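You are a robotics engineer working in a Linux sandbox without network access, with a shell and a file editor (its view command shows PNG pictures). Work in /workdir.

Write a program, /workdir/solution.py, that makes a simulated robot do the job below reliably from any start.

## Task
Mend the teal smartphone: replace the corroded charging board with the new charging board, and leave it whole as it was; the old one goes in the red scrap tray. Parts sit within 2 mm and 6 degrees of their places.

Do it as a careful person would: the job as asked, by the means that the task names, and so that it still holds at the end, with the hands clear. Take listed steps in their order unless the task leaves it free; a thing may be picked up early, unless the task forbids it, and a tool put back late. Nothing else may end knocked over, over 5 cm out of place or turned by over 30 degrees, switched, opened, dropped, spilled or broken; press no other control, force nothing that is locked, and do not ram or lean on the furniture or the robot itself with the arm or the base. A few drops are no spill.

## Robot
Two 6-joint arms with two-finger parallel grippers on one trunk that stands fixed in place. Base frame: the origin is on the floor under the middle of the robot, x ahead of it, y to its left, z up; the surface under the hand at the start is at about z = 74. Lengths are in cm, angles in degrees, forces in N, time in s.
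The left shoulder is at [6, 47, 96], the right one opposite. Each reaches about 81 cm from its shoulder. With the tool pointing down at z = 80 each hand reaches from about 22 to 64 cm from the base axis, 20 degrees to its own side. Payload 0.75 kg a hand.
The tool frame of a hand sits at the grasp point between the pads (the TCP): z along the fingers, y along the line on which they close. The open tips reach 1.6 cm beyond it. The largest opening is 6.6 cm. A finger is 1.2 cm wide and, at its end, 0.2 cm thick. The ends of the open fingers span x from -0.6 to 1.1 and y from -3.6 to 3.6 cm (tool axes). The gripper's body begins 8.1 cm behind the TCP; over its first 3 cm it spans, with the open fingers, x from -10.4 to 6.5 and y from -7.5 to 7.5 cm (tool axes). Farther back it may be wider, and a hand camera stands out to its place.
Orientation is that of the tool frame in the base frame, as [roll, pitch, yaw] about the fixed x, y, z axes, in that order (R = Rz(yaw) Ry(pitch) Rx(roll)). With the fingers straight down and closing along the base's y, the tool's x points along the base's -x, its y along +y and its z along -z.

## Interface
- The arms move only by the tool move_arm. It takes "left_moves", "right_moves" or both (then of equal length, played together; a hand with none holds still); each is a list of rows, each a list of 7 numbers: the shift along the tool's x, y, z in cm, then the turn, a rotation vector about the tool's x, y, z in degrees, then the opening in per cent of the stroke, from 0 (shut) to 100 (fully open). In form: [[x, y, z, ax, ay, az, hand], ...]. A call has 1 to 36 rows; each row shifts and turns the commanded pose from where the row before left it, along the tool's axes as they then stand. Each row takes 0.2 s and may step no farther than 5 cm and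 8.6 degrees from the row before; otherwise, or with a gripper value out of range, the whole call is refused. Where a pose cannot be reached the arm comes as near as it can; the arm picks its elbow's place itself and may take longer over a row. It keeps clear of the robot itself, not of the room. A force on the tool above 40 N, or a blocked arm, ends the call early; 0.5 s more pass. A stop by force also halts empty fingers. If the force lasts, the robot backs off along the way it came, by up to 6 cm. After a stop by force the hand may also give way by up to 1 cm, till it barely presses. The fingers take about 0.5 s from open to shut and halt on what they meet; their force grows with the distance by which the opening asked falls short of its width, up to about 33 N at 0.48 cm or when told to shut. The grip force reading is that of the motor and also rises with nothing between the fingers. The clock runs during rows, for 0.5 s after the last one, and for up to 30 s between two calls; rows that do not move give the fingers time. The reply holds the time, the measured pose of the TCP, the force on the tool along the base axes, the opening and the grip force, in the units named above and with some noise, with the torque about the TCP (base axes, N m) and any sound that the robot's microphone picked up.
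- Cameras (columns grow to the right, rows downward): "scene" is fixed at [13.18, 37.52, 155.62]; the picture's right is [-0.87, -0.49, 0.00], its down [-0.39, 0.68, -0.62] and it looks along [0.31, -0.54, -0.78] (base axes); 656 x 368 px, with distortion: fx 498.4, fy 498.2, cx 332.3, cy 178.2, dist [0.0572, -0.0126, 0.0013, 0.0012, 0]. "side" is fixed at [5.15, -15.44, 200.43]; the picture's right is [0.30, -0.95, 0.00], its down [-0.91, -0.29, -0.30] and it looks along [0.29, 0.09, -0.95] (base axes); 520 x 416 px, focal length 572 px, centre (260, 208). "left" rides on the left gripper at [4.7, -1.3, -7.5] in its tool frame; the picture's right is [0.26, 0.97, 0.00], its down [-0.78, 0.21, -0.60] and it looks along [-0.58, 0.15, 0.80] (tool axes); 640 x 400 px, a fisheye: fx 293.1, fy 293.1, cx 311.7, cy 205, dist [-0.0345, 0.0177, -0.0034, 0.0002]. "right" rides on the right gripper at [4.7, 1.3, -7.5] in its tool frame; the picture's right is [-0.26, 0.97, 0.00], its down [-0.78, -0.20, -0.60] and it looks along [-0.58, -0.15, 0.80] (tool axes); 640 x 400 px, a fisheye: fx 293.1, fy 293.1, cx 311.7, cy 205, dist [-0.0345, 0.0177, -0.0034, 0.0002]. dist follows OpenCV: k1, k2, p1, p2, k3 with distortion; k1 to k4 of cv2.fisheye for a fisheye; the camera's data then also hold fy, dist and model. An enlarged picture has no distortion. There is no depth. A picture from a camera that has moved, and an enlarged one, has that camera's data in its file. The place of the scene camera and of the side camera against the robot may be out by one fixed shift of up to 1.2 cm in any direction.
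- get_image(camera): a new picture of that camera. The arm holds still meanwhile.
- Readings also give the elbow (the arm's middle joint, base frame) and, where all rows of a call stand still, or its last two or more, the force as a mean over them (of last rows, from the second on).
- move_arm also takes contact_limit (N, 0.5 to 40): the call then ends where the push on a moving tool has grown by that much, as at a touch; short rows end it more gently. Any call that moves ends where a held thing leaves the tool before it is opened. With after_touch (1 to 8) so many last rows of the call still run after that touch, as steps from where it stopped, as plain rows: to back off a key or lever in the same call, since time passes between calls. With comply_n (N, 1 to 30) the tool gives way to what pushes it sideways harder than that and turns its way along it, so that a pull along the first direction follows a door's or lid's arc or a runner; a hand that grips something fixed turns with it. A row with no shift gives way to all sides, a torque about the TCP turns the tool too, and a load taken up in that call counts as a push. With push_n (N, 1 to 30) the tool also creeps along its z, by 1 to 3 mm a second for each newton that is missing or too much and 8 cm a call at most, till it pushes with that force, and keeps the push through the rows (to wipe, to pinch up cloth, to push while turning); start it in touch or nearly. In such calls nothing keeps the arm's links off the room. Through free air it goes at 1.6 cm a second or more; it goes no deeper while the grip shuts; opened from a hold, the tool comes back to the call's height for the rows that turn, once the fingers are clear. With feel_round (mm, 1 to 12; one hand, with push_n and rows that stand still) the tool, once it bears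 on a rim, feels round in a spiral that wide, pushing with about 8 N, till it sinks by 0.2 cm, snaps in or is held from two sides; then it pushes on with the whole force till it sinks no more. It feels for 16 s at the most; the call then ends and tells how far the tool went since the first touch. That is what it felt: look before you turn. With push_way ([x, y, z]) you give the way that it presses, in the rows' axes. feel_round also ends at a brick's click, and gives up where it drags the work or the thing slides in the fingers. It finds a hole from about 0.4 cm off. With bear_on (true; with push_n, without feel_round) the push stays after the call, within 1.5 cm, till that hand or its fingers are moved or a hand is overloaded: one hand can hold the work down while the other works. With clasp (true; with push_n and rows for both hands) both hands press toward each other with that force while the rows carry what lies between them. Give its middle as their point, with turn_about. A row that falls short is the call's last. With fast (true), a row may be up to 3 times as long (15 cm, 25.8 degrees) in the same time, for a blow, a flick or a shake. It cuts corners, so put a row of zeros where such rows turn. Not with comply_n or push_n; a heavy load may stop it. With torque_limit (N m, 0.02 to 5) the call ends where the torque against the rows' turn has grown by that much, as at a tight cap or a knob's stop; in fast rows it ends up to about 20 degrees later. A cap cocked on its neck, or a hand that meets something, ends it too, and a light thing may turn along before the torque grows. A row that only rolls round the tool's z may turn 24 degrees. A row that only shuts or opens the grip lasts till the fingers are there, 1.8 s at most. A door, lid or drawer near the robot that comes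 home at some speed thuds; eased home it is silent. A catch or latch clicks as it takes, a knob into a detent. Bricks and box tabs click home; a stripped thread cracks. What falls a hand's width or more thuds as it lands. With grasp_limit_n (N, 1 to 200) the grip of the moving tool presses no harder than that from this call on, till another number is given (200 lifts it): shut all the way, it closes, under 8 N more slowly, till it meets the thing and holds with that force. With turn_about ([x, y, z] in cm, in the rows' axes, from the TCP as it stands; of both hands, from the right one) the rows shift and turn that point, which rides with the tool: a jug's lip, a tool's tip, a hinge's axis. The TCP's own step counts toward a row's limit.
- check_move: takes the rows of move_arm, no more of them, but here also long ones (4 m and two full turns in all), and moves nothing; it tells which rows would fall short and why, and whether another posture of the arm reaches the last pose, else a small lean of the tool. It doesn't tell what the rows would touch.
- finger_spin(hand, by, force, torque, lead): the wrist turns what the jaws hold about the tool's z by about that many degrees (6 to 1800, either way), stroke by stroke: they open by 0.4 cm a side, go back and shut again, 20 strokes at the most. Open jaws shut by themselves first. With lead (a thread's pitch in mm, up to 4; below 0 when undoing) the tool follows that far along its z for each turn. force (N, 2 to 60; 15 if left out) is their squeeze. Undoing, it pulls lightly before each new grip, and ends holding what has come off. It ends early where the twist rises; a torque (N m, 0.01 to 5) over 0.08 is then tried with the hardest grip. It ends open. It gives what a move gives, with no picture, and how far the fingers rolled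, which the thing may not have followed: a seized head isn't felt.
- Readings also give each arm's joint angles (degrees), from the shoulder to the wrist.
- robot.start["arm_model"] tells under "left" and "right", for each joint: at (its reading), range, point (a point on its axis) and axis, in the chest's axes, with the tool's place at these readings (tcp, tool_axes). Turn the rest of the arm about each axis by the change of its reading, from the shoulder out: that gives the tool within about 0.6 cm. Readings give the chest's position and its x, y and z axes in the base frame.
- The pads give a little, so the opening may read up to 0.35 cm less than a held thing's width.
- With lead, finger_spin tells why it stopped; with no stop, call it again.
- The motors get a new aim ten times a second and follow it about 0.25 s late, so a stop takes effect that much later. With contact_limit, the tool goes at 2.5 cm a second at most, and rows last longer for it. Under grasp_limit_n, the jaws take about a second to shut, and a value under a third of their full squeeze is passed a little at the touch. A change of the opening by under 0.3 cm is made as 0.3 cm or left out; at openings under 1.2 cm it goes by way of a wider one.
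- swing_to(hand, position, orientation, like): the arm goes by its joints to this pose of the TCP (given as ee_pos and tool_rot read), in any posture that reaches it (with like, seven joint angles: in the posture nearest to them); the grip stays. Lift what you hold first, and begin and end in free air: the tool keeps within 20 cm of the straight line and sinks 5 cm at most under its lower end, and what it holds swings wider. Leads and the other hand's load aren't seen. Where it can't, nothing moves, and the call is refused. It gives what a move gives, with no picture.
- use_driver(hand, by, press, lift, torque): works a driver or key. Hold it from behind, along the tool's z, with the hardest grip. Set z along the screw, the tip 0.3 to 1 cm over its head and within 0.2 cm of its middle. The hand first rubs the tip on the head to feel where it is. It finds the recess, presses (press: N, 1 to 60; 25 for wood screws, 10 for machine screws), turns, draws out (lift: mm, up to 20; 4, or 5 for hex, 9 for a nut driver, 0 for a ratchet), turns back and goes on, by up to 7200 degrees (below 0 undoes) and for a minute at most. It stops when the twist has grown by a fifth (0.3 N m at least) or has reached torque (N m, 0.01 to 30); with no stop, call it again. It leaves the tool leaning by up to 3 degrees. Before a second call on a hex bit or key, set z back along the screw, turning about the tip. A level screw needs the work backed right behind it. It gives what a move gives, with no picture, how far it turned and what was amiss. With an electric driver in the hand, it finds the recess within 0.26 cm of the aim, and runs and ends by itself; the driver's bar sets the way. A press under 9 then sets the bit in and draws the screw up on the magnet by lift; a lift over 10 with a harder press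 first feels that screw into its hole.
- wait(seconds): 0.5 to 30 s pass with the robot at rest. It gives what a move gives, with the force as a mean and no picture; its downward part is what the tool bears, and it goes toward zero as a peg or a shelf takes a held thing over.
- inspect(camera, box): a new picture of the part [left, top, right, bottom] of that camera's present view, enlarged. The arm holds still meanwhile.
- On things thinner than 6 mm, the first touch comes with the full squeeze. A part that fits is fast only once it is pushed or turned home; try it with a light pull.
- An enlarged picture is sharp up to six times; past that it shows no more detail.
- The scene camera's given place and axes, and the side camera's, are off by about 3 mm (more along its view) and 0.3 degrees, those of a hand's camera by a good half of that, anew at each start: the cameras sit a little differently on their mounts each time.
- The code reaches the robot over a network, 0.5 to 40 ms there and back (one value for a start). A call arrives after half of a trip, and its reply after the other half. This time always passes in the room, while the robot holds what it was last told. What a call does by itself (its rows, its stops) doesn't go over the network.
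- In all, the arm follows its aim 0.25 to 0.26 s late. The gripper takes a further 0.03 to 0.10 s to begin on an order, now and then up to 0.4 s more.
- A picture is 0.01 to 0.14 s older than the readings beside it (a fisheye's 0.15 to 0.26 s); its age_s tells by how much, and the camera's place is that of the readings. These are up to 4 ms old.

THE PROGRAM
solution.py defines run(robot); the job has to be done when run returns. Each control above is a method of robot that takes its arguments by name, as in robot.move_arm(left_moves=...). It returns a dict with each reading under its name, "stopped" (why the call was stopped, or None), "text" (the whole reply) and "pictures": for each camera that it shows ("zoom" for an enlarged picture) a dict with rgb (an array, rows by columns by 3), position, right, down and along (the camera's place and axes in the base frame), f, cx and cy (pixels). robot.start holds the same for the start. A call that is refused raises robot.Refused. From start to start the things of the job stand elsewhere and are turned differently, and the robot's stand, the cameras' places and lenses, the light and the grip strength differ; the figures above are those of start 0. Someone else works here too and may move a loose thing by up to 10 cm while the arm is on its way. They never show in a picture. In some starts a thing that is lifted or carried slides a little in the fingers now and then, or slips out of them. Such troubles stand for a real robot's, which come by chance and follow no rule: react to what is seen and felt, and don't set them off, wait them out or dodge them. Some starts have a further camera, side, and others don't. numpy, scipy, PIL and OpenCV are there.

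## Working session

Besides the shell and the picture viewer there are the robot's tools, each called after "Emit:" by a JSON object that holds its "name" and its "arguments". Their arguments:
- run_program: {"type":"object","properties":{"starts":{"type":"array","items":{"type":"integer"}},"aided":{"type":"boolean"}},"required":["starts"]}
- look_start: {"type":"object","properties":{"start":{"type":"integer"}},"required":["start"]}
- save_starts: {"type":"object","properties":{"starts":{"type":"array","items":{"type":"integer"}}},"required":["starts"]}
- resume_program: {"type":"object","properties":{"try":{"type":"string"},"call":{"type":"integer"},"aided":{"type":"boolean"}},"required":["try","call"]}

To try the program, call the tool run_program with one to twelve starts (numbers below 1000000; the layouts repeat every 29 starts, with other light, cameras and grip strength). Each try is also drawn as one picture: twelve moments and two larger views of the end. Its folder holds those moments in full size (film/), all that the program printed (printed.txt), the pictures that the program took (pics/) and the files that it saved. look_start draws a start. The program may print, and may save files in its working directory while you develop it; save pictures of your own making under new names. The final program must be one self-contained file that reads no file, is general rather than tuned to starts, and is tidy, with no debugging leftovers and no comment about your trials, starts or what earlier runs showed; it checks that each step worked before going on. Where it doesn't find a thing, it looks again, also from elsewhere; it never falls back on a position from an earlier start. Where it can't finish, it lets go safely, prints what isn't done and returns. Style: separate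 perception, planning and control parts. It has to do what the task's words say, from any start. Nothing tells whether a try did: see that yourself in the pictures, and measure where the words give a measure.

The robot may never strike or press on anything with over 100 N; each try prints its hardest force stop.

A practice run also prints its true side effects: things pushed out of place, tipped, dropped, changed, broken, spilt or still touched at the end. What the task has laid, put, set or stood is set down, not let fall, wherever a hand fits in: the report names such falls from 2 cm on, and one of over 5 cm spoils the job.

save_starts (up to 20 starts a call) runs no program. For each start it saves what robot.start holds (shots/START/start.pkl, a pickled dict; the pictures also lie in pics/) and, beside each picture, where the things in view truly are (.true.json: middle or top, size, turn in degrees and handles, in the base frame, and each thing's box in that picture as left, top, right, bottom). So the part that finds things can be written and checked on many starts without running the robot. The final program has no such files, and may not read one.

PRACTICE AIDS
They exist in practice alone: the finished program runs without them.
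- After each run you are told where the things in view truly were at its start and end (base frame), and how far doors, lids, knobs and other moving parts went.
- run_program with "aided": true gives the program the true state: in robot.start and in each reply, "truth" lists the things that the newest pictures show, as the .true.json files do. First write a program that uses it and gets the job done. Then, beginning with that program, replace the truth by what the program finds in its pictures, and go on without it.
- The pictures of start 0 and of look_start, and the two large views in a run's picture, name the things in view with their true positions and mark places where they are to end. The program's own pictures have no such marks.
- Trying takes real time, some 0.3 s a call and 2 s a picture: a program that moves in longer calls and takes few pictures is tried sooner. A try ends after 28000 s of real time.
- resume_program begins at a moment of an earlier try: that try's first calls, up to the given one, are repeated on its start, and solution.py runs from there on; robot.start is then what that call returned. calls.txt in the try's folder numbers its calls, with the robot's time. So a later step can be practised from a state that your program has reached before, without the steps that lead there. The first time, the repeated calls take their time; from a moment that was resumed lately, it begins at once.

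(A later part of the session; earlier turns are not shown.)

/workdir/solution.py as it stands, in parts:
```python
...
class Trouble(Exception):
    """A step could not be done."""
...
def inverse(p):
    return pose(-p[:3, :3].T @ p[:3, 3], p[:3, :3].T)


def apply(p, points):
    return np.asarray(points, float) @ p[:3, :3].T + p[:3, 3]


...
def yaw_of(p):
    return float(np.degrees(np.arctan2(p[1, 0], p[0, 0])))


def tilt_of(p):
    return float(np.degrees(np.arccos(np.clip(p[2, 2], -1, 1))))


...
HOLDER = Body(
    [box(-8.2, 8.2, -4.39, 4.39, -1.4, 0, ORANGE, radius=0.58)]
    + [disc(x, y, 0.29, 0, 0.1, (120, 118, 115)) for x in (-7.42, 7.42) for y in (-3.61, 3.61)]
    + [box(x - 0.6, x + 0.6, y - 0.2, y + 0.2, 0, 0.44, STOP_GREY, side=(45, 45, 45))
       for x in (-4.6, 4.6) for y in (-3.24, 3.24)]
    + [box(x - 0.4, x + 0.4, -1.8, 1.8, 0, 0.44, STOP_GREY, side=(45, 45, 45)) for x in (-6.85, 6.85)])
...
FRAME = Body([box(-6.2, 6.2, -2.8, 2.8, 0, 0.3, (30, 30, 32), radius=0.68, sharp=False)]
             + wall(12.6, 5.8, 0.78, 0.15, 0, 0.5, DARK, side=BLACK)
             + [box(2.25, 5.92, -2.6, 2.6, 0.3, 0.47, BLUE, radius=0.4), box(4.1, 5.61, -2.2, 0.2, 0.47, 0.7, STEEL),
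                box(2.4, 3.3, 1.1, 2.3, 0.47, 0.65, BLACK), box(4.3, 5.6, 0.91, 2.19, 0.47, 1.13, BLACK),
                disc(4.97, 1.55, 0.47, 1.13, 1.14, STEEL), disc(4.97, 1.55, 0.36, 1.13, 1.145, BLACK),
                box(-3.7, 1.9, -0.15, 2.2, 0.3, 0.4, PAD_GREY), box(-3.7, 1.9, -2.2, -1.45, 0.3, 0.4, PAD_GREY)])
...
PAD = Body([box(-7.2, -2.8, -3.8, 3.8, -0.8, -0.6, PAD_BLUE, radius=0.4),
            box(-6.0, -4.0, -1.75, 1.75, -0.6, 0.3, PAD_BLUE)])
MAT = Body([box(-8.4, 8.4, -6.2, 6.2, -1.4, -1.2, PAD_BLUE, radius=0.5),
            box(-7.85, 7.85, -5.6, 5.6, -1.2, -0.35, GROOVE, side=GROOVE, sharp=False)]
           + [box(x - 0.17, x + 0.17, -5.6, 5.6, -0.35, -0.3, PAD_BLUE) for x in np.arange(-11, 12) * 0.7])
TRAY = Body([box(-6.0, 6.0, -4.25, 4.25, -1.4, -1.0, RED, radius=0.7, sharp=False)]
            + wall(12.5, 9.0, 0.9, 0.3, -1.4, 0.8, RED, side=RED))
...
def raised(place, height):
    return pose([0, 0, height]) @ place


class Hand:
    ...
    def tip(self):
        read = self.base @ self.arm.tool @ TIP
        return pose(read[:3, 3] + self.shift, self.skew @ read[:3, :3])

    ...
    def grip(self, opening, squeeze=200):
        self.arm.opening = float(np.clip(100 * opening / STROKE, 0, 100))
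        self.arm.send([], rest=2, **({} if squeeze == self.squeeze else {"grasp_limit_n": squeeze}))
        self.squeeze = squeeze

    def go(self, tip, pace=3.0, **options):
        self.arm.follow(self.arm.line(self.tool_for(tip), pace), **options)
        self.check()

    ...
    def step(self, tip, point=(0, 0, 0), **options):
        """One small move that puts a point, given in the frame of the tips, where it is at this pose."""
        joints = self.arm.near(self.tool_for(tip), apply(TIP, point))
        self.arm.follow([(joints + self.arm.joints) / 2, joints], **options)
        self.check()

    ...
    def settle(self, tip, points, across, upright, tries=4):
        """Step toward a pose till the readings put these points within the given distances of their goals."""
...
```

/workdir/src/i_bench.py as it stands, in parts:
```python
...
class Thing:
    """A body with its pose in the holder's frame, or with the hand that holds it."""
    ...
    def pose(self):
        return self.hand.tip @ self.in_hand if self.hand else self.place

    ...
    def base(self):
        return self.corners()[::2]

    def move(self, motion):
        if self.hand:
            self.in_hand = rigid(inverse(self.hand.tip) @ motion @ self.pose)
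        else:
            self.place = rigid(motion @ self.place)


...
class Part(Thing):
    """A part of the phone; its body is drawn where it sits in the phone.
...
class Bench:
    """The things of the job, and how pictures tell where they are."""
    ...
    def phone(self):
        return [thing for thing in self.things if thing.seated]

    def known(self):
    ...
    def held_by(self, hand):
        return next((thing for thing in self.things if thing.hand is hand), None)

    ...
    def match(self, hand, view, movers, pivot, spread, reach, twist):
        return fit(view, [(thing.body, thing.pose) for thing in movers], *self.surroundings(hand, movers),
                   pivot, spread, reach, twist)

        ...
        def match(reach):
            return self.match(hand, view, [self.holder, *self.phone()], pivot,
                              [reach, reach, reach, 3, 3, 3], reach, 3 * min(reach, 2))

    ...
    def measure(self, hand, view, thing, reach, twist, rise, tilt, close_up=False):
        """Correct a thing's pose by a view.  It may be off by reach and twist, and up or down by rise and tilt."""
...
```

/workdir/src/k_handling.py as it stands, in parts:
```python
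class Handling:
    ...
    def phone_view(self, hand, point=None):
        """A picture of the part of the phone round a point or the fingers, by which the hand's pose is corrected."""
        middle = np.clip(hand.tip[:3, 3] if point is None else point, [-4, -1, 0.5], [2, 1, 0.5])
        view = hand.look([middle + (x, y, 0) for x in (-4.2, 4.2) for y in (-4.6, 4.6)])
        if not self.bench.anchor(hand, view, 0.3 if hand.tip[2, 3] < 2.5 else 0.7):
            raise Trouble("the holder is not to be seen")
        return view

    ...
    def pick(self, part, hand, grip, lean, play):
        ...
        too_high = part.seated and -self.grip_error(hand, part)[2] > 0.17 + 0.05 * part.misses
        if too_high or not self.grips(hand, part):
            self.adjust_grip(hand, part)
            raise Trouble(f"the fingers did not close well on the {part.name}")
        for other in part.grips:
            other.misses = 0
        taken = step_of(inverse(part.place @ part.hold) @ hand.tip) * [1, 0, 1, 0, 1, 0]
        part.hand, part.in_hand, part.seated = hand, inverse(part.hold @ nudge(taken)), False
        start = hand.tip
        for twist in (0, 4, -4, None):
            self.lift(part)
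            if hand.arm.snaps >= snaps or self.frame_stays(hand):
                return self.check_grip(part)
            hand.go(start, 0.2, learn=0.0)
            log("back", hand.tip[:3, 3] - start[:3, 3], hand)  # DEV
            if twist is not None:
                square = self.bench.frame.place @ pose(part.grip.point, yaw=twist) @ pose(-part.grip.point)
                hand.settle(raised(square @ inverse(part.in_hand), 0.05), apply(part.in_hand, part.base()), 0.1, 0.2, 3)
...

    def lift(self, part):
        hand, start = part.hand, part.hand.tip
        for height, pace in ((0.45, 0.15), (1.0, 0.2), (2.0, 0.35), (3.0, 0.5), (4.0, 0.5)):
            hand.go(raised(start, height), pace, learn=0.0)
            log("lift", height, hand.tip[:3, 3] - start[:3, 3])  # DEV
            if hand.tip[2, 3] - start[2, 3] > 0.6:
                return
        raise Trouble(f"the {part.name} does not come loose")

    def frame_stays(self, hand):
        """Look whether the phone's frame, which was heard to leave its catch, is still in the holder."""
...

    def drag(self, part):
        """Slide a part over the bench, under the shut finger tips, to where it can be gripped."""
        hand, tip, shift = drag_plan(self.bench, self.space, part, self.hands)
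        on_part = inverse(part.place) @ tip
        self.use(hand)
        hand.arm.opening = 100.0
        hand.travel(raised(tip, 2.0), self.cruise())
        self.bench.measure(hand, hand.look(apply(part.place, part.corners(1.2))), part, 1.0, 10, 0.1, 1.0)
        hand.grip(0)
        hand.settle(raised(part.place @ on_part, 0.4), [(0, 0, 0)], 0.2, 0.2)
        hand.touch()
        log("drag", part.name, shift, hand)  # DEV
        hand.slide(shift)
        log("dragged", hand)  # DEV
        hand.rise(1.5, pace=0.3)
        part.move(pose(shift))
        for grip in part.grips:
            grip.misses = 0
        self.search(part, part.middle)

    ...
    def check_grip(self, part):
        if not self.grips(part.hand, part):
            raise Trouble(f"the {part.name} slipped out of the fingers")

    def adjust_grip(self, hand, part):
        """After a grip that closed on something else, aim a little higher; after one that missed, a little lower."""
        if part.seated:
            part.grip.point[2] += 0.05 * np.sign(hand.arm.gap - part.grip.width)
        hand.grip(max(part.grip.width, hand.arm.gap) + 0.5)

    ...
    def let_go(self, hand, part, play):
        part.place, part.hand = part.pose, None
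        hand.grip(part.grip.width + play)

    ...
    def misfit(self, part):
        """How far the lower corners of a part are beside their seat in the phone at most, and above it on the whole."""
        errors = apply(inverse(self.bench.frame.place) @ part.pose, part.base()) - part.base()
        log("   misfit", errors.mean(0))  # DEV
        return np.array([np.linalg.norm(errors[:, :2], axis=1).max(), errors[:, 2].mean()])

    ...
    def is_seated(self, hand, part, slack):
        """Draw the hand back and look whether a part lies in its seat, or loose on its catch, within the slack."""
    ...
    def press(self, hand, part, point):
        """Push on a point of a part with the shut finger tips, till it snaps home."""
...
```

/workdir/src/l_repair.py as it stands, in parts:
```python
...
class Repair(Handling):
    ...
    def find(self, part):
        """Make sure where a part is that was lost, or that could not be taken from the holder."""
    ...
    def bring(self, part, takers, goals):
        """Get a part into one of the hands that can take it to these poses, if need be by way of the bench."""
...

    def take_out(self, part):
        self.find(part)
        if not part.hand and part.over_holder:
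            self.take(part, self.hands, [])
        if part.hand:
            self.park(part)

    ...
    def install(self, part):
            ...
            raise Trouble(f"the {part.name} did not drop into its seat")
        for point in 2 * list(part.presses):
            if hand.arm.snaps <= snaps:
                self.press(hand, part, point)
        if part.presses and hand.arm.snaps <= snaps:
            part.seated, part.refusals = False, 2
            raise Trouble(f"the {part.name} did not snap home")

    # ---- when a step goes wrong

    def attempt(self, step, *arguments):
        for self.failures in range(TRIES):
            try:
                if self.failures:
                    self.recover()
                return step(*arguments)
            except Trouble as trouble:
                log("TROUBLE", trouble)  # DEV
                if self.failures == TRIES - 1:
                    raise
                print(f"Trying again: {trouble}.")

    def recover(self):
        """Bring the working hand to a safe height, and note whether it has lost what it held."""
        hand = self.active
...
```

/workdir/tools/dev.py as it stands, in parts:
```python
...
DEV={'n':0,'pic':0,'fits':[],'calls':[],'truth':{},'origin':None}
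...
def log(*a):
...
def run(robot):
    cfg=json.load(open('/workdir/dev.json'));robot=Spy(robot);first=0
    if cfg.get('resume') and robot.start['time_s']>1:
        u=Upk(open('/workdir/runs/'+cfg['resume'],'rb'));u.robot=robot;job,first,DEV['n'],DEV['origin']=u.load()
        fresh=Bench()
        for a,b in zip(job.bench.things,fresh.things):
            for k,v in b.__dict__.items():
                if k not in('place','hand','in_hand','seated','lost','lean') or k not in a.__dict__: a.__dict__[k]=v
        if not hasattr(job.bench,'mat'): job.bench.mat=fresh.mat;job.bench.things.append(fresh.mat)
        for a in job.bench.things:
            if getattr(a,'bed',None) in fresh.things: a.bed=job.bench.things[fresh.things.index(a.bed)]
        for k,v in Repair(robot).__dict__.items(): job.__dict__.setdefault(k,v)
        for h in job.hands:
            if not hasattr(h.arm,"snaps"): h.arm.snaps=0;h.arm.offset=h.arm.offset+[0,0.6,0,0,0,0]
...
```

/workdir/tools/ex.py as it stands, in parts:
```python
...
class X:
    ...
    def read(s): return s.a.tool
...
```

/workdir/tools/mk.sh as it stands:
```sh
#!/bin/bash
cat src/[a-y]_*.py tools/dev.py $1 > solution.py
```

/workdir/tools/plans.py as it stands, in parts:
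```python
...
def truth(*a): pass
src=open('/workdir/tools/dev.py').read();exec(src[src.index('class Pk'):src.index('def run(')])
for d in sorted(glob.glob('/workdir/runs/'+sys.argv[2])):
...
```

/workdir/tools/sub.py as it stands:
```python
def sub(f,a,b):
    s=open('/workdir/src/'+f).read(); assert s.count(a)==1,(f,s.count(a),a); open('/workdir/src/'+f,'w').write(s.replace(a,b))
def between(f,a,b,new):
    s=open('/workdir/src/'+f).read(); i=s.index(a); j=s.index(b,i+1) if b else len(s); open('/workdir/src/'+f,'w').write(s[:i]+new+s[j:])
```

Emit:
{"name": "resume_program", "arguments": {"try": "047_start2025", "call": 368, "aided": true}}

```text
start 2025: the program ran to its end; ended at 715 s after 257 calls; force stops 0; side effects: none; picture: runs/048_start2025/film.png
truly, at the start (base frame, cm): new charging board middle [38.0, 13.0, 75.3], turned -90.0 degrees; smartphone frame middle [43.8, 0.5, 76.0], turned -90.0 degrees; teal back cover middle [43.8, 0.5, 76.3], turned -90.0 degrees; scrap top [48.5, 14.5, 74.4], turned -90.0 degrees; display module middle [40.5, -26.2, 75.3], turned -90.0 degrees; red scrap tray middle [48.5, 14.5, 75.1], turned -90.0 degrees; earpiece capsule middle [40.5, -32.3, 75.3], turned -90.0 degrees; round loudspeaker middle [51.0, -26.2, 75.4], turned -90.0 degrees; white torch lamp middle [40.5, -37.0, 75.4], turned -90.0 degrees; grey chassis middle [53.0, -34.0, 75.7], turned -90.0 degrees; rubber keypad middle [40.5, -43.0, 75.4], turned -90.0 degrees; smartphone leaflet middle [71.2, -3.5, 87.3], turned -84.0 degrees
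truly, at the end (base frame, cm): new charging board middle [30.2, 6.3, 74.2], turned -180.0 degrees; white battery middle [30.0, 0.7, 74.2], turned -91.0 degrees; square loudspeaker middle [24.8, 10.4, 74.4], turned -90.0 degrees; charging coil middle [28.9, -10.0, 74.3], turned 180.0 degrees; smartphone frame middle [43.8, 0.9, 76.2], turned -89.0 degrees; amber link cable middle [28.9, -4.9, 74.2], turned -90.0 degrees; connector guard middle [35.8, 20.8, 74.2], turned -1.0 degrees; teal back cover middle [30.4, 15.4, 74.5], turned 2.0 degrees; corroded charging board middle [48.4, 14.1, 74.6], turned -88.0 degrees; scrap top [48.5, 14.5, 74.4], turned -90.0 degrees; white torch lamp middle [40.5, -37.0, 75.4], turned -90.0 degrees; rubber keypad middle [40.5, -43.0, 75.4], turned -90.0 degrees; earpiece capsule middle [40.5, -32.3, 75.3], turned -90.0 degrees; display module middle [40.5, -26.2, 75.3], turned -90.0 degrees; grey chassis middle [53.0, -34.0, 75.7], turned -90.0 degrees; front housing middle [53.0, -43.0, 75.6], turned -90.0 degrees
Trying again: the holder is not to be seen.
Trying again: the holder is not to be seen.
Trying again: the holder is not to be seen.
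Trying again: the holder is not to be seen.
Trying again: the holder is not to be seen.
Trying again: the holder is not to be seen.
FAILED Trouble('the holder is not to be seen')
```

```bash
cd /workdir && grep -n "frame" src/i_bench.py src/j_plan.py src/k_handling.py src/l_repair.py | grep -v '"""' | cut -c1-170
```

```text
src/i_bench.py:122:        self.holder, self.frame = Thing("holder", HOLDER, np.eye(4)), Thing("frame", FRAME, np.eye(4))
src/i_bench.py:126:        self.things = [self.holder, self.frame, self.old, self.new, *self.stack, self.tray, self.pad, self.mat]
src/i_bench.py:176:        result = self.match(hand, view, self.phone(), self.frame.place, [0.05, 0.05, 0.001, 0.01, 0.01, 0.3], 0.15, 0)
src/i_bench.py:254:            places += [self.frame.place, self.at_rest(thing, thing.place)]
src/k_handling.py:170:            if hand.arm.snaps >= snaps or self.frame_stays(hand):
src/k_handling.py:175:                square = self.bench.frame.place @ pose(part.grip.point, yaw=twist) @ pose(-part.grip.point)
src/k_handling.py:179:        raise Trouble(f"the {part.name} sticks in the frame")
src/k_handling.py:190:    def frame_stays(self, hand):
src/k_handling.py:196:        result = bench.match(hand, view, bench.phone(), bench.frame.place, [0.1, 0.1, 0.01, 0.01, 0.01, 0.5], 0.15, 0)
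src/k_handling.py:197:        log("frame stays", result.support, result.count)  # DEV
src/k_handling.py:325:        errors = apply(inverse(self.bench.frame.place) @ part.pose, part.base()) - part.base()
src/k_handling.py:353:        above = bench.frame.place @ inverse(part.in_hand)
src/k_handling.py:367:            goal = raised(bench.frame.place, part.hover) @ inverse(part.in_hand)
src/k_handling.py:394:        part.place, part.seated = self.bench.frame.place.copy(), False
src/k_handling.py:400:            part.place = self.bench.frame.place.copy()
src/k_handling.py:405:        top = self.bench.frame.place @ pose(point)
src/l_repair.py:163:        self.bring(part, self.hands, [self.bench.frame.place])
```

```bash
cd /workdir && cat > /tmp/e.py <<'E'
exec(open('/workdir/tools/sub.py').read())
sub('i_bench.py','''        self.holder, self.frame = Thing("holder", HOLDER, np.eye(4)), Thing("frame", FRAME, np.eye(4))
        self.tray, self.pad = Thing("scrap tray", TRAY, two_sided=True), Thing("pad", PAD)
        self.mat = Thing("ribbed mat", MAT, two_sided=True)
''','''        self.frame = Part("phone's frame", FRAME, 0.18, [(-1.5, 0, 0, 5.8)], 0.8, 0.25)
        self.holder, self.tray = Thing("holder", HOLDER, np.eye(4)), Thing("scrap tray", TRAY, two_sided=True)
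        self.pad, self.mat = Thing("pad", PAD), Thing("ribbed mat", MAT, two_sided=True)
''')
sub('i_bench.py','''        return [thing for thing in self.things if thing.seated]
''','''        return [thing for thing in self.things if thing.seated and self.frame.seated]

    def seat(self, part):
        """The pose of a part that sits in the phone, or that of the phone's frame in the holder."""
        return np.eye(4) if part is self.frame else self.frame.place.copy()
''')
sub('i_bench.py','''        result = self.match(hand, view, self.phone(), self.frame.place, [0.05, 0.05, 0.001, 0.01, 0.01, 0.3], 0.15, 0)
        if result.support > 0.55 and result.count > 80:
            for thing in self.phone():
                thing.move(result.motion)
''','''        if self.frame.seated:
            result = self.match(hand, view, self.phone(), np.eye(4), [0.05, 0.05, 0.001, 0.01, 0.01, 0.3], 0.15, 0)
            for thing in self.phone() if result.support > 0.55 and result.count > 80 else []:
                thing.move(result.motion)
''')
sub('i_bench.py','places += [self.frame.place, self.at_rest','places += [self.seat(thing), self.at_rest')
between('k_handling.py','''        start = hand.tip
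        for twist in (0, 4''','''    def lift(self''','''        self.free(part, snaps)
        self.check_grip(part)

    def free(self, part, snaps):
        """Lift a gripped part.  If the phone's frame pops out of its catch and comes along, twist the part in it."""
        hand, frame, start = part.hand, self.bench.frame, part.hand.tip
        for twist in (4, -4, 0):
            self.lift(part)
            if part is frame or not part.over_holder:
                return
            frame.seated, before = frame.seated and hand.arm.snaps >= snaps, frame.place
            if frame.seated or self.bench.measure(hand, self.phone_view(hand), frame, 0.6, 3, 0.4, 5):
                log("frame", frame.place, tilt_of(frame.place)) if not frame.seated else 0  # DEV
                if frame.seated or self.misfit(part)[1] > 0.3:
                    return
            frame.place = before
            hand.go(start, 0.2, learn=0.0)
            turned = before @ pose(part.grip.point, yaw=twist) @ pose(-part.grip.point)
            hand.settle(raised(turned @ inverse(part.in_hand), 0.05), apply(part.in_hand, part.base()), 0.1, 0.2, 3)
            log("twisted", hand.tip[:3, 3] - start[:3, 3], yaw_of(part.pose), hand)  # DEV
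        self.let_go(hand, part, part.play)
        raise Trouble(f"the {part.name} sticks in the frame")

''')
between('k_handling.py','    def frame_stays(self','    def drag(self','')
sub('k_handling.py','inverse(self.bench.frame.place) @ part.pose','inverse(self.bench.seat(part)) @ part.pose')
sub('k_handling.py','above = bench.frame.place @','above = bench.seat(part) @')
sub('k_handling.py','raised(bench.frame.place, part.hover)','raised(bench.seat(part), part.hover)')
sub('k_handling.py','part.place, part.seated = self.bench.frame.place.copy(), False','part.place, part.seated = self.bench.seat(part), False')
sub('k_handling.py','''        if part.seated:
            part.place = self.bench.frame.place.copy()
''','''        for thing in self.bench.phone():
            thing.place = self.bench.seat(thing)
''')
sub('l_repair.py','self.bring(part, self.hands, [self.bench.frame.place])','self.bring(part, self.hands, [self.bench.seat(part)])')
sub('l_repair.py','''    def take_out(self, part):
        self.find(part)
''','''    def take_out(self, part):
        self.find(part)
''')
sub('l_repair.py','''    # ---- when a step goes wrong
''','''    # ---- when a step goes wrong

    def tend_frame(self):
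        """Put the phone's frame back into the holder, if a part has pulled it out."""
        frame = self.bench.frame
        if not frame.seated and self.bench.held_by(self.active) in (None, frame):
            if frame.hand or not self.is_seated(self.active, frame, 0.13):
                self.install(frame)
''')
sub('l_repair.py','''                    self.recover()
                return step(*arguments)''','''                    self.recover()
                self.tend_frame()
                return step(*arguments)''')
E
python3 /tmp/e.py && python3 - <<'E'
s=open('/workdir/tools/dev.py').read()
s=s.replace("""        fresh=Bench()
""","""        fresh=Bench();job.bench.frame.__class__=Part
""")
open('/workdir/tools/dev.py','w').write(s)
E
cd /workdir; echo '{"resume":"046_start2025/s7.pkl","stop":9}' > dev.json && tools/mk.sh && python3 -c "import solution" && python3 tools/names.py solution.py | grep -v "unused local" | head
```

```text
unused globals ['STOP_GREY', 'finger', 'os', 'run']
unused method Pk persistent_id
unused method Upk persistent_load
attrs never read {'__class__'}
long lines 11 max 299
```

Emit:
{"name": "resume_program", "arguments": {"try": "046_start2025", "call": 289, "aided": true}}

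```text
start 2025: the program ran to its end; ended at 742 s after 378 calls; force stops 0; side effects: none; picture: runs/049_start2025/film.png
truly, at the start (base frame, cm): new charging board middle [38.0, 13.0, 75.3], turned -90.0 degrees; smartphone frame middle [43.8, 0.5, 76.0], turned -90.0 degrees; teal back cover middle [43.8, 0.5, 76.3], turned -90.0 degrees; scrap top [48.5, 14.5, 74.4], turned -90.0 degrees; display module middle [40.5, -26.2, 75.3], turned -90.0 degrees; red scrap tray middle [48.5, 14.5, 75.1], turned -90.0 degrees; earpiece capsule middle [40.5, -32.3, 75.3], turned -90.0 degrees; round loudspeaker middle [51.0, -26.2, 75.4], turned -90.0 degrees; white torch lamp middle [40.5, -37.0, 75.4], turned -90.0 degrees; grey chassis middle [53.0, -34.0, 75.7], turned -90.0 degrees; rubber keypad middle [40.5, -43.0, 75.4], turned -90.0 degrees; smartphone leaflet middle [71.2, -3.5, 87.3], turned -84.0 degrees
truly, at the end (base frame, cm): new charging board middle [38.0, 13.0, 75.3], turned -90.0 degrees; white battery middle [30.0, 0.7, 74.2], turned -91.0 degrees; square loudspeaker middle [24.8, 10.4, 74.4], turned -90.0 degrees; charging coil middle [28.9, -10.0, 74.3], turned 180.0 degrees; smartphone frame middle [43.8, 0.5, 76.1], turned -90.0 degrees; amber link cable middle [28.9, -4.9, 74.2], turned -90.0 degrees; connector guard middle [35.8, 20.8, 74.2], turned -1.0 degrees; teal back cover middle [30.4, 15.4, 74.5], turned 2.0 degrees; corroded charging board middle [48.3, 14.4, 74.6], turned -90.0 degrees; scrap top [48.5, 14.5, 74.4], turned -90.0 degrees; red scrap tray middle [48.5, 14.5, 75.1], turned -90.0 degrees; white torch lamp middle [40.5, -37.0, 75.4], turned -90.0 degrees; rubber keypad middle [40.5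, -43.0, 75.4], turned -90.0 degrees; earpiece capsule middle [40.5, -32.3, 75.3], turned -90.0 degrees; display module middle [40.5, -26.2, 75.3], turned -90.0 degrees; grey chassis middle [53.0, -34.0, 75.7], turned -90.0 degrees
Trying again: the phone's frame did not drop into its seat.
Trying again: the phone's frame did not drop into its seat.
Trying again: the phone's frame did not drop into its seat.
Trying again: the phone's frame did not drop into its seat.
Trying again: the phone's frame did not drop into its seat.
Trying again: the phone's frame did not drop into its seat.
FAILED Trouble("the phone's frame did not drop into its seat")
```

```bash
cd /workdir && cut -c1-160 runs/049_start2025/out.txt | head -90
```

```text
===== 7 put the corroded board in the scrap tray call 289 real 0 cpu 0
298 pick corroded board 0.68 [ 0.04  0.03 -0.62] | l tip [-4.95 -2.01  1.26] F [  6. -13.  -1.] gap 1.47 off [-0.6  0.3]
302 pick corroded board 0.0 [0.03 0.08 0.  ] | l tip [-4.94 -1.95  0.64] F [-5.  7.  4.] gap 1.47 off [0.2 0.5]
303 relaxed [ 0.03  0.08 -0.01]
304 grip 15 0 0.77 [ 0.03 -0.01 -0.05] | l tip [-4.94 -2.04  0.69] F [-3.  5.  0.] gap 0.62 off [-0.5  0.5]
305 lift 0.45 [-0.01  0.02  0.03]
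306   !! ['heard: pop'] None
306 lift 1.0 [-0.09  0.15  0.71]
308 frame [-0.03  0.12  0.48] yaw -0.5 2.45 ~ [-0.03 -0.04  0.08]
311 twisted [-0.08  0.04  0.09] 4.01 | l tip [-5.02 -2.    0.78] F [ 12. -16.  -7.] gap 0.62 off [-1.7  0.7]
312 lift 0.45 [ 0.04 -0.03  0.39]
313 lift 1.0 [-0.06  0.16  0.73]
315     fit#17 FRAME r0.6 0.46/232 [0.09 0.51 0.21] [3.5 2.6 2.7] 0.1s
315     fit#18 FRAME r0.6 0.46/232 [0.09 0.51 0.21] [3.5 2.6 2.7] 0.1s
319 twisted [-0.14 -0.01  0.08] -3.79 | l tip [-5.08 -2.06  0.77] F [ 14. -23.  -4.] gap 0.62 off [-2.   0.7]
320 lift 0.45 [-0.03  0.04  0.23]
321 lift 1.0 [-0.08  0.1   0.84]
323 frame [ 0.01 -0.03  0.14] yaw 0.1 0.35 ~ [0.08 0.03 0.88]
331 set corroded board -0.09 | l tip [ 4.44 11.76 -0.46] F [-8.  6. 10.] gap 0.62 off [1.3 0.2]
337 resembles corroded board 0.9
337 lies corroded board [ 4.6  13.74 -0.63] 0.73 0.24
   T new -5.8,12.5,-0.1 y0 t0 z-0.3 | battery -13.8,0.2,-1.2 y-1 t0 z-1.4 | spk -19,9.9,-1 y0 t0 z-1.4 | coil -14.9,-10.5,-1.1 y270 t0 z-1.4 | frame 0,0,0.7 y0 
===== 8 fit the new board call 337 real 66 cpu 3
341 side 180.0 1 [ 0.03 -0.03  0.17] 0.01 0.42
344 side -90.0 2 [ 0.02 -0.03  0.18] -0.04 0.44
344 check phone's frame True 0.0 ~ [ 0.02 -0.03  0.19]
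351 pick phone's frame 1.37 [-0.04  0.12 -1.25] | l tip [-1.32  0.09  1.73] F [-2.  4.  4.] gap 6.58 off [0.  0.7]
356 pick phone's frame 0.0 [-0.   -0.02 -0.08] | l tip [-1.35 -0.05  0.56] F [-6. 10.  3.] gap 6.58 off [0.1 0.7]
357 relaxed [0.01 0.01 0.  ]
358 grip 15 0 0.8 [0.01 0.01 0.  ] | l tip [-1.36 -0.02  0.48] F [-4.  6.  2.] gap 5.73 off [-0.5  0.5]
359 lift 0.45 [-0.06  0.08  0.07]
360 lift 1.0 [-0.05  0.09  0.89]
363 seat phone's frame [ 0.02 -0.01 -0.02  0.26  0.17  0.12] ~ [-0.03  0.27  2.55]
366 seat phone's frame [ 0.02 -0.01 -0.02  0.27  0.15  0.14] ~ [-0.07  0.09  0.64]
371 seat phone's frame [ 0.02 -0.01 -0.02  0.27 -0.02  0.14] ~ [0.02 0.01 0.26] ~ [0.01 0.02 0.27]
378 side 180.0 1 [-0.01  0.01  0.17] -0.08 0.4
381 side -90.0 2 [-0.02  0.01  0.18] -0.11 0.45
381 check phone's frame True 0.0 ~ [-0.02  0.01  0.19]
381 TROUBLE the phone's frame did not drop into its seat
386 side -90.0 1 [-0.02  0.03  0.18] -0.07 0.57
389 side 180.0 2 [-0.01  0.01  0.17] -0.08 0.43
389 check phone's frame True 0.0 ~ [-0.02  0.02  0.19]
396 pick phone's frame 1.37 [ 0.04 -0.01 -1.49] | l tip [-1.44  0.01  1.98] F [-1.  0.  5.] gap 6.59 off [0.3 0.6]
399 pick phone's frame 0.0 [0.02 0.02 0.08] | l tip [-1.42  0.04  0.41] F [ 1. -2.  5.] gap 6.59 off [0.2 0.9]
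400 relaxed [-0.02  0.02  0.13]
405 pick phone's frame 0.0 [0.04 0.   0.11] | l tip [-1.44  0.02  0.37] F [-1.  1. -6.] gap 6.59 off [-1.9 -0.1]
410 pick phone's frame 0.0 [-0.05 -0.09 -0.2 ] | l tip [-1.34 -0.07  0.67] F [-13.  17.   4.] gap 6.59 off [0.1 0.3]
415 pick phone's frame 0.0 [-0.03 -0.06 -0.1 ] | l tip [-1.36 -0.04  0.58] F [ 4. -6.  3.] gap 6.59 off [0.1 0.4]
418 pick phone's frame 0.0 [ 0.    0.02 -0.05] | l tip [-1.4   0.04  0.53] F [-4.  4.  3.] gap 6.59 off [-0.1  0.4]
419 relaxed [ 0.01  0.05 -0.05]
420 grip 15 0 0.8 [ 0.02  0.01 -0.07] | l tip [-1.41  0.03  0.55] F [-12.  16.   0.] gap 5.73 off [-0.5  0.5]
421 lift 0.45 [-0.    0.03  0.16]
422 lift 1.0 [-0.04  0.08  0.94]
425 seat phone's frame [ 0.   -0.01 -0.06  0.06 -0.03 -0.04] ~ [-0.12  0.05  2.58]
429 seat phone's frame [ 0.   -0.01 -0.06  0.01 -0.08 -0.02] ~ [-0.03  0.18  0.61]
436 seat phone's frame [-0.   -0.01 -0.05  0.02 -0.12 -0.02] ~ [ 0.01 -0.    0.24] ~ [ 0.01 -0.    0.24]
443 side 180.0 1 [-0.01  0.    0.17] -0.25 0.41
446 side -90.0 2 [-0.02  0.    0.19] -0.28 0.57
446 check phone's frame True 0.0 ~ [-0.02  0.    0.19]
446 TROUBLE the phone's frame did not drop into its seat
451 side -90.0 1 [-0.02  0.01  0.18] -0.27 0.4
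454 side 180.0 2 [-0.01  0.    0.17] -0.25 0.4
454 check phone's frame True 0.0 ~ [-0.02  0.    0.19]
463 pick phone's frame 1.37 [ 0.01 -0.02 -1.39] | l tip [-1.41 -0.01  1.88] F [ 1. -3. -5.] gap 6.59 off [-1.7  0.2]
468 pick phone's frame 0.0 [ 0.04  0.03 -0.07] | l tip [-1.44  0.04  0.55] F [ 1. -2.  1.] gap 6.59 off [-0.3  0.6]
469 relaxed [ 0.09  0.14 -0.06]
470 grip 15 0 0.8 [ 0.09  0.01 -0.14] | l tip [-1.49  0.03  0.62] F [-12.  15.   0.] gap 5.71 off [-0.5  0.4]
471 lift 0.45 [-0.05  0.12  0.23]
472 lift 1.0 [-0.08  0.15  0.64]
475 seat phone's frame [ 0.06 -0.02 -0.13 -0.44  0.5   0.04] ~ [-0.22  0.1   2.85]
479 seat phone's frame [ 0.06 -0.02 -0.12 -0.5   0.47  0.05] ~ [-0.04 -0.01  0.72]
483 seat phone's frame [ 0.06 -0.02 -0.11 -0.5   0.32  0.04] ~ [0.01 0.02 0.21] ~ [0.01 0.03 0.24]
490 side 180.0 1 [0.01 0.02 0.17] 0.07 0.42
493 side -90.0 2 [-0.01  0.02  0.18] 0.04 0.52
493 check phone's frame True 0.0 ~ [-0.01  0.02  0.19]
493 TROUBLE the phone's frame did not drop into its seat
498 side -90.0 1 [-0.01  0.03  0.18] 0.1 0.54
501 side 180.0 2 [0.   0.02 0.17] 0.06 0.41
501 check phone's frame True 0.0 ~ [-0.01  0.03  0.19]
508 pick phone's frame 1.37 [-0.01  0.09 -1.3 ] | l tip [-1.38  0.12  1.79] F [-10.  14.   4.] gap 6.59 off [0.1 0.7]
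511 pick phone's frame 0.0 [ 0.06  0.01 -0.05] | l tip [-1.44  0.03  0.53] F [ 2. -3.  4.] gap 6.59 off [0.6 0.2]
512 relaxed [0.09 0.06 0.06]
513 grip 15 0 0.8 [ 0.13 -0.03  0.07] | l tip [-1.52 -0.01  0.41] F [ 11. -17.   2.] gap 5.73 off [-0.3 -0. ]
514 lift 0.45 [0.01 0.04 0.08]
515 lift 1.0 [-0.1   0.26  0.7 ]
518 seat phone's frame [ 0.15 -0.01  0.05  0.4   0.14  0.03] ~ [-0.18  0.12  2.77]
521 seat phone's frame [ 0.14 -0.01  0.05  0.4   0.12  0.04] ~ [0.07 0.11 0.68]
525 seat phone's frame [ 0.14 -0.01  0.06  0.42  0.09  0.04] ~ [-0.    0.02  0.19] ~ [-0.02  0.07  0.3 ]
532 side 180.0 1 [-0.01  0.02  0.17] 0.06 0.42
535 side -90.0 2 [-0.02  0.02  0.19] 0.02 0.53
```

```bash
cd /workdir && cat > /tmp/e.py <<'E'
exec(open('/workdir/tools/sub.py').read())
sub('i_bench.py','[(-1.5, 0, 0, 5.8)], 0.8, 0.25)','[(-1.5, 0, 0, 5.8)], 0.8, 0.3, [(0, 0.5, 0.4)])')
between('k_handling.py','''    def free(self''','''    def lift(self''','''    def free(self, part, snaps):
        """Lift a gripped part.  If the phone's frame pops out of its catch and comes along, twist the part in it."""
        hand, frame, start = part.hand, self.bench.frame, part.hand.tip
        for twist in (4, -4, 0):
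            self.lift(part)
            if part is frame or not part.over_holder or frame.seated and hand.arm.snaps >= snaps:
                return
            frame.seated, before = False, frame.place
            if self.bench.measure(hand, self.phone_view(hand), frame, 0.6, 3, 0.4, 5) and self.misfit(part)[1] > 0.3:
                frame.seated = (self.misfit(frame) < [0.2, 0.08]).all()
                log("frame", frame.place, tilt_of(frame.place), frame.seated)  # DEV
                return
            frame.place = before
            hand.go(start, 0.2, learn=0.0)
            turned = before @ pose(part.grip.point, yaw=twist) @ pose(-part.grip.point)
            hand.settle(raised(turned @ inverse(part.in_hand), 0.05), apply(part.in_hand, part.base()), 0.1, 0.2, 3)
            log("twisted", hand.tip[:3, 3] - start[:3, 3], yaw_of(part.pose), hand)  # DEV
        self.let_go(hand, part, part.play)
        raise Trouble(f"the {part.name} sticks in the frame")

''')
sub('l_repair.py','''            if frame.hand or not self.is_seated(self.active, frame, 0.13):
                self.install(frame)
''','''            if not frame.hand and self.is_seated(self.active, frame, 0.13):
                self.press(self.active, frame, *frame.presses)
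            else:
                self.install(frame)
''')
E
python3 /tmp/e.py; echo '{"resume":"046_start2025/s7.pkl","stop":10}' > dev.json && tools/mk.sh && python3 -c "import solution"
```

```text
(no output)
```

Emit:
{"name": "resume_program", "arguments": {"try": "046_start2025", "call": 289, "aided": true}}

```text
start 2025: the program ran to its end; ended at 598 s after 148 calls; force stops 0; side effects: sp frame is still touched; picture: runs/050_start2025/film.png
truly, at the start (base frame, cm): new charging board middle [38.0, 13.0, 75.3], turned -90.0 degrees; smartphone frame middle [43.8, 0.5, 76.0], turned -90.0 degrees; teal back cover middle [43.8, 0.5, 76.3], turned -90.0 degrees; scrap top [48.5, 14.5, 74.4], turned -90.0 degrees; display module middle [40.5, -26.2, 75.3], turned -90.0 degrees; red scrap tray middle [48.5, 14.5, 75.1], turned -90.0 degrees; earpiece capsule middle [40.5, -32.3, 75.3], turned -90.0 degrees; round loudspeaker middle [51.0, -26.2, 75.4], turned -90.0 degrees; white torch lamp middle [40.5, -37.0, 75.4], turned -90.0 degrees; grey chassis middle [53.0, -34.0, 75.7], turned -90.0 degrees; rubber keypad middle [40.5, -43.0, 75.4], turned -90.0 degrees; smartphone leaflet middle [71.2, -3.5, 87.3], turned -84.0 degrees
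truly, at the end (base frame, cm): new charging board middle [38.0, 13.0, 75.3], turned -90.0 degrees; white battery middle [30.0, 0.7, 74.2], turned -91.0 degrees; square loudspeaker middle [24.8, 10.4, 74.4], turned -90.0 degrees; charging coil middle [28.9, -10.0, 74.3], turned 180.0 degrees; smartphone frame middle [44.1, 0.3, 81.4], turned -91.0 degrees; amber link cable middle [28.9, -4.9, 74.2], turned -90.0 degrees; connector guard middle [35.8, 20.8, 74.2], turned -1.0 degrees; teal back cover middle [30.4, 15.4, 74.5], turned 2.0 degrees; corroded charging board middle [39.2, 0.4, 81.3], turned -91.0 degrees; scrap top [48.7, 14.3, 74.4], turned -90.0 degrees; red scrap tray middle [48.7, 14.3, 75.1], turned -90.0 degrees; white torch lamp middle [40.5, -37.0, 75.4], turned -90.0 degrees; rubber keypad middle [40.5, -43.0, 75.4], turned -90.0 degrees; earpiece capsule middle [40.5, -32.3, 75.3], turned -90.0 degrees; display module middle [40.5, -26.2, 75.3], turned -90.0 degrees; grey chassis middle [53.0, -34.0, 75.7], turned -90.0 degrees
Trying again: the corroded board does not come down on the tray's floor.
Trying again: the corroded board does not come down on the tray's floor.
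Trying again: the corroded board is not where it was.
Trying again: the holder is not to be seen.
Trying again: there is no room on the bench for the phone's frame.
Trying again: there is no room on the bench for the phone's frame.
FAILED Trouble("there is no room on the bench for the phone's frame")
```

```bash
cd /workdir && cut -c1-150 runs/050_start2025/out.txt | grep -v " pick \| lift \|relaxed" | head -70
```

```text
===== 7 put the corroded board in the scrap tray call 289 real 0 cpu 0
303 grip 15 0 0.77 [ 0.04 -0.04 -0.02] | l tip [-4.94 -2.07  0.66] F [  8. -15.   3.] gap 0.62 off [-0.5  0.6]
305   !! ['heard: pop'] None
307 frame [0.18 0.3  0.17] yaw 1.2 2.02 False
314 set corroded board 0.92 | l tip [ 4.78 11.51  0.52] F [-1. -1. 10.] gap 0.62 off [1.4 0.1]
315 TROUBLE the corroded board does not come down on the tray's floor
322 set corroded board 0.94 | l tip [ 4.87 11.59  0.54] F [-2.  0. 11.] gap 0.62 off [1.2 0.6]
323 TROUBLE the corroded board does not come down on the tray's floor
330 set corroded board 0.72 | l tip [ 4.87 11.51  0.32] F [10. -8. 12.] gap 0.62 off [1.2 0.6]
338     fit#20 OLD_BOARD r0.7 0.06/354 [ 0.38 -0.05  0.02] [-0.  -0.   3.6] 0.1s
338     fit#21 OLD_BOARD r0.7 0.06/352 [0.37 0.   0.03] [-0.3 -0.   3.5] 0.1s
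338 resembles corroded board -0.0
338 TROUBLE the corroded board is not where it was
343     fit#24 FRAME r0.4 0.04/900 [-0.   -0.17  0.01] [ 0.3 -0.1 -0.4] 0.2s
343     fit#25 FRAME r0.4 0.04/900 [-0.01 -0.16  0.04] [ 0.5  0.1 -0.5] 0.2s
343 side 180.0 0 [0. 0. 0.] 0.0 0.0
346     fit#30 FRAME r0.4 0.00/828 [-0.    0.18  0.01] [ 0.  -0.2  2.1] 0.2s
346     fit#31 FRAME r0.4 0.00/822 [0.   0.17 0.04] [ 0.1 -0.3  2. ] 0.2s
346 side -90.0 0 [0. 0. 0.] 0.0 0.0
349     fit#36 FRAME r0.4 0.01/645 [ 0.   -0.37  0.03] [-0.5 -0.8 -3.8] 0.1s
349     fit#37 FRAME r0.4 0.02/683 [ 0.   -0.32  0.16] [-0.7 -1.  -2.9] 0.1s
349 side 90.0 0 [0. 0. 0.] 0.0 0.0
349 check phone's frame False 0.0
   T new -5.8,12.5,-0.1 y0 t0 z-0.3 | battery -13.8,0.2,-1.2 y-1 t0 z-1.4 | spk -19,9.9,-1 y0 t0 z-1.4 | coil -14.9,-10.5,-1.1 y270 t0 z-1.4 | frame 1
361 search phone's frame [-9.  0.  7.] yaw 180.0 0.16 [12.37 13.7   0.65] 0.42 None
366 search phone's frame [3. 8. 7.] yaw 180.0 0.16 [10.26 13.58  0.72] 0.61 [11.22 13.38  0.3 ] yaw -0.0
374 search phone's frame [3. 8. 7.] yaw 90.0 0.59 [11.33 13.42  0.92] 0.61 [11.22 13.38  0.3 ] yaw -0.0
376 search phone's frame [3. 8. 7.] yaw 90.0 0.4 [11.99 13.5  -0.33] 0.61 [11.22 13.38  0.3 ] yaw -0.0
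378 search phone's frame [3. 8. 7.] yaw 90.0 0.19 [ 9.96 13.4   0.67] 0.61 [11.22 13.38  0.3 ] yaw -0.0
386 calibrate 0.95 [-0.02 -0.11  0.18]
401 search phone's frame [ 6. 16.  7.] yaw 180.0 0.19 [15.45  4.57 -0.81] 0.61 [11.22 13.38  0.3 ] yaw -0.0
403 search phone's frame [ 6. 16.  7.] yaw 180.0 0.19 [11.28 13.4  -0.35] 0.61 [11.22 13.38  0.3 ] yaw -0.0
405 search phone's frame [ 6. 16.  7.] yaw 180.0 0.17 [26.32  9.68 -0.79] 0.61 [11.22 13.38  0.3 ] yaw -0.0
414 resembles phone's frame 0.57
418 resembles phone's frame 0.57
421 resembles phone's frame 0.57
424 touch 0.01 | l tip [10.   13.39  0.75] F [-4.  2. 10.] gap 6.58 off [1.3 0.4]
427 eased 0.1 [-0.07  0.15  0.13] | l tip [10.01 13.45  0.85] F [ 2. -3. -3.] gap 6.58 off [-1.6  0.5]
428 grip 20 0 1.4 [-0.02  0.14  0.  ] | l tip [10.   13.45  0.99] F [-14.   9.   1.] gap 5.73 off [-1.5  0.7]
434     fit#399 HOLDER r0.7 0.46/48 [-0.1   0.13 -0.  ] [-0.1 -0.1  0.1] 0.0s
434 TROUBLE the holder is not to be seen
435 TROUBLE there is no room on the bench for the phone's frame
436 TROUBLE there is no room on the bench for the phone's frame
437 TROUBLE there is no room on the bench for the phone's frame
FAILED Traceback (most recent call last):
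  File "solution.py", line 2228, in run
    job.attempt(step,*args) if hasattr(job,'attempt') else step(*args)
    ~~~~~~~~~~~^^^^^^^^^^^^
  File "solution.py", line 2084, in attempt
    self.tend_frame()
    ~~~~~~~~~~~~~~~^^
  File "solution.py", line 2077, in tend_frame
    self.install(frame)
    ~~~~~~~~~~~~^^^^^^^
  File "solution.py", line 2046, in install
    self.park(part)
    ~~~~~~~~~^^^^^^
  File "solution.py", line 1966, in park
    place = self.spot_for(part, reachers)
  File "solution.py", line 1958, in spot_for
    raise Trouble(f"there is no room on the bench for the {part.name}")
<run_path>.Trouble: there is no room on the bench for the phone's frame

   T frame 0.3,-0.2,6 y-1 t1 z5.4 | old -4.6,-0.1,5.9 y-1 t1 z5.7
```

```bash
cd /workdir && cat > /tmp/e.py <<'E'
exec(open('/workdir/tools/sub.py').read())
sub('k_handling.py','''            frame.seated, before = False, frame.place
            if self.bench.measure(hand, self.phone_view(hand), frame, 0.6, 3, 0.4, 5) and self.misfit(part)[1] > 0.3:
''','''            frame.seated, before = False, frame.place
            hand.go(raised(start, 1.5), 0.3, learn=0.0)
            if self.bench.measure(hand, self.phone_view(hand), frame, 0.6, 3, 0.4, 5) and self.misfit(part)[1] > 0.75:
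''')
E
python3 /tmp/e.py; tools/mk.sh && python3 -c "import solution"
```

```text
(no output)
```

Emit:
{"name": "resume_program", "arguments": {"try": "046_start2025", "call": 289, "aided": true}}

```text
start 2025: the program ran to its end; ended at 536 s after 169 calls; force stops 0; side effects: none; picture: runs/051_start2025/film.png
truly, at the start (base frame, cm): new charging board middle [38.0, 13.0, 75.3], turned -90.0 degrees; smartphone frame middle [43.8, 0.5, 76.0], turned -90.0 degrees; teal back cover middle [43.8, 0.5, 76.3], turned -90.0 degrees; scrap top [48.5, 14.5, 74.4], turned -90.0 degrees; display module middle [40.5, -26.2, 75.3], turned -90.0 degrees; red scrap tray middle [48.5, 14.5, 75.1], turned -90.0 degrees; earpiece capsule middle [40.5, -32.3, 75.3], turned -90.0 degrees; round loudspeaker middle [51.0, -26.2, 75.4], turned -90.0 degrees; white torch lamp middle [40.5, -37.0, 75.4], turned -90.0 degrees; grey chassis middle [53.0, -34.0, 75.7], turned -90.0 degrees; rubber keypad middle [40.5, -43.0, 75.4], turned -90.0 degrees; smartphone leaflet middle [71.2, -3.5, 87.3], turned -84.0 degrees
truly, at the end (base frame, cm): new charging board middle [38.8, 0.5, 75.9], turned -90.0 degrees; white battery middle [30.0, 0.7, 74.2], turned -91.0 degrees; square loudspeaker middle [24.8, 10.4, 74.4], turned -90.0 degrees; charging coil middle [28.9, -10.0, 74.3], turned 180.0 degrees; smartphone frame middle [43.8, 0.5, 76.0], turned -90.0 degrees; amber link cable middle [42.9, -0.3, 75.9], turned -91.0 degrees; connector guard middle [35.8, 20.8, 74.2], turned -1.0 degrees; teal back cover middle [30.4, 15.4, 74.5], turned 2.0 degrees; corroded charging board middle [48.4, 14.5, 74.6], turned -90.0 degrees; scrap top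 [48.5, 14.5, 74.4], turned -90.0 degrees; red scrap tray middle [48.5, 14.5, 75.1], turned -90.0 degrees; white torch lamp middle [40.5, -37.0, 75.4], turned -90.0 degrees; rubber keypad middle [40.5, -43.0, 75.4], turned -90.0 degrees; earpiece capsule middle [40.5, -32.3, 75.3], turned -90.0 degrees; display module middle [40.5, -26.2, 75.3], turned -90.0 degrees; grey chassis middle [53.0, -34.0, 75.7], turned -90.0 degrees
```

```bash
cd /workdir && cut -c1-150 runs/051_start2025/out.txt | grep -v " pick \| lift \|relaxed" | head -60
```

```text
===== 7 put the corroded board in the scrap tray call 289 real 0 cpu 0
305 grip 15 0 0.77 [-0.   -0.01 -0.05] | l tip [-4.91 -2.04  0.69] F [-4.  6.  0.] gap 0.62 off [-0.8  0.6]
307   !! ['heard: pop'] None
310     fit#15 FRAME r0.6 0.45/205 [0.31 0.49 0.32] [2.2 2.3 2. ] 0.1s
310     fit#16 FRAME r0.6 0.45/205 [0.31 0.49 0.32] [2.2 2.3 2. ] 0.1s
314 twisted [-0.14 -0.06  0.1 ] 3.72 | l tip [-5.05 -2.1   0.78] F [  9. -15.  -4.] gap 0.62 off [-1.7  0.9]
319 frame [-0.03  0.02  0.15] yaw 0.3 0.27 False
326 set corroded board 0.1 | l tip [ 4.6  11.85 -0.28] F [ 2. -1. 11.] gap 0.62 off [1.1 0.7]
332 resembles corroded board 0.9
332 lies corroded board [ 4.71 13.83 -0.78] 0.81 0.41
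   T new -5.8,12.5,-0.1 y0 t0 z-0.3 | battery -13.8,0.2,-1.2 y-1 t0 z-1.4 | spk -19,9.9,-1 y0 t0 z-1.4 | coil -14.9,-10.5,-1.1 y270 t0 z-1.4 | frame 0
===== 8 fit the new board call 332 real 53 cpu 3
336 side 180.0 1 [-0.01  0.    0.17] 0.19 0.41
339 side -90.0 2 [-0.03 -0.    0.2 ] 0.16 0.59
339 check phone's frame True 0.0 ~ [-0.03  0.    0.19]
347 press 15 [-0.04  0.19 -0.04] | l tip [0.26 0.69 0.49] F [-15.  21.  11.] gap 0.0 off [1.3 0.5]
348 bear 1.5 | l tip [0.27 0.68 0.46] F [-0. -0. 15.] gap 0.0 off [1.6 1.4]
349 bear 2.1 | l tip [0.26 0.69 0.4 ] F [-11.  15.  18.] gap 0.0 off [2.2 1.5]
350   !! ['heard: snap'] None
350 bear 2.7 | l tip [0.27 0.68 0.35] F [  9. -13.  23.] gap 0.0 off [2.7 1.8]
350 pressed [-0.03  0.18 -0.18]
355 resembles new board 0.87
359 resembles new board 0.86
362 resembles new board 0.85
365 touch -0.09 | l tip [-5.98 10.59 -0.27] F [-6. 10. 13.] gap 2.11 off [1.7 0.2]
368 eased 0.06 [ 0.12  0.17 -0.  ] | l tip [-5.97 10.59 -0.21] F [ 8. -9. -3.] gap 2.1 off [-0.8  0. ]
369 grip 10 0 1.4 [ 0.11  0.16 -0.02] | l tip [-5.96 10.57 -0.19] F [ 5. -5. -0.] gap 0.62 off [-0.8 -0. ]
375 seat new board [ 0.15 -0.04 -0.07  0.81  0.09  0.54] ~ [-0.18  0.3   2.04]
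379 seat new board [ 0.15 -0.04 -0.08  0.94  0.1   0.1 ] ~ [-0.05  0.02  0.74]
384 seat new board [ 0.14 -0.03 -0.08  1.01  0.1  -0.11] ~ [-0.   -0.04  0.29] ~ [ 0.01 -0.02  0.28]
391 side 180.0 1 [-0.03 -0.03  0.06] 0.36 0.27
394 side -90.0 2 [-0.01 -0.04  0.06] 0.45 0.44
394 check new board True 0.0 ~ [ 0.   -0.02  0.02]
   T new -5,0,0.5 y0 t0 z0.3 | frame 0,0,0.6 y0 t0 z0.0
===== 9 fit the link cable call 394 real 124 cpu 7
398 resembles link cable 0.93
404 resembles link cable 0.9
407 touch -0.16 | l tip [-11.36  -5.18  -1.3 ] F [-4.  7. 13.] gap 2.85 off [1.4 0.2]
412 eased 0.08 [0.27 0.06 0.12] | l tip [-11.44  -5.15  -1.22] F [-4. 11. -1.] gap 2.8 off [-0.9  0.3]
417 touch 0.03 | l tip [-11.19  -5.09  -1.27] F [-7. 13. 13.] gap 2.78 off [1.5 0.2]
420 eased 0.03 [-0.1   0.14  0.17] | l tip [-11.13  -5.05  -1.24] F [  7. -19.  -4.] gap 2.8 off [-1.4  0.3]
421 grip 20 0 1.4 [-0.07  0.14  0.18] | l tip [-11.17  -5.05  -1.24] F [ 2. -6.  1.] gap 1.28 off [-1.3  0.2]
427 slide 0.04
429 seat link cable [-0.04 -0.01  0.2   0.45 -1.71  1.19] ~ [-0.05 -0.09  2.73]
433 seat link cable [-0.03 -0.01  0.2   0.44 -1.71  1.19] ~ [-0.01 -0.05  0.79]
438 seat link cable [-0.04 -0.01  0.2   0.28 -1.7   0.79] ~ [0.01 0.   0.38] ~ [0.   0.01 0.29]
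445 side 180.0 1 [-0.04 -0.02  0.  ] -1.23 0.03
448 side -90.0 2 [-0.1   0.02  0.  ] -1.22 0.05
448 check link cable True 0.0 ~ [-0.08 -0.02  0.12]
   T cable -1,-0.8,0.7 y-1 t0 z0.4
456 press 15 [-0.03  0.11  0.13] | l tip [-0.73 -0.69  0.64] F [-6.  7.  8.] gap 0.0 off [1.  0.2]
457   !! ['heard: snap'] None
457 bear 1.5 | l tip [-0.69 -0.66  0.5 ] F [ 12. -18.  15.] gap 0.0 off [1.7 0.8]
457 pressed [ 0.01  0.14 -0.01]
   T cable -0.9,-0.8,0.5 y-1 t0 z0.3
END call 458 real 198
```

```bash
cd /workdir && echo '{}' > dev.json && tools/mk.sh && cp -r src /tmp/src_052
```

```text
(no output)
```

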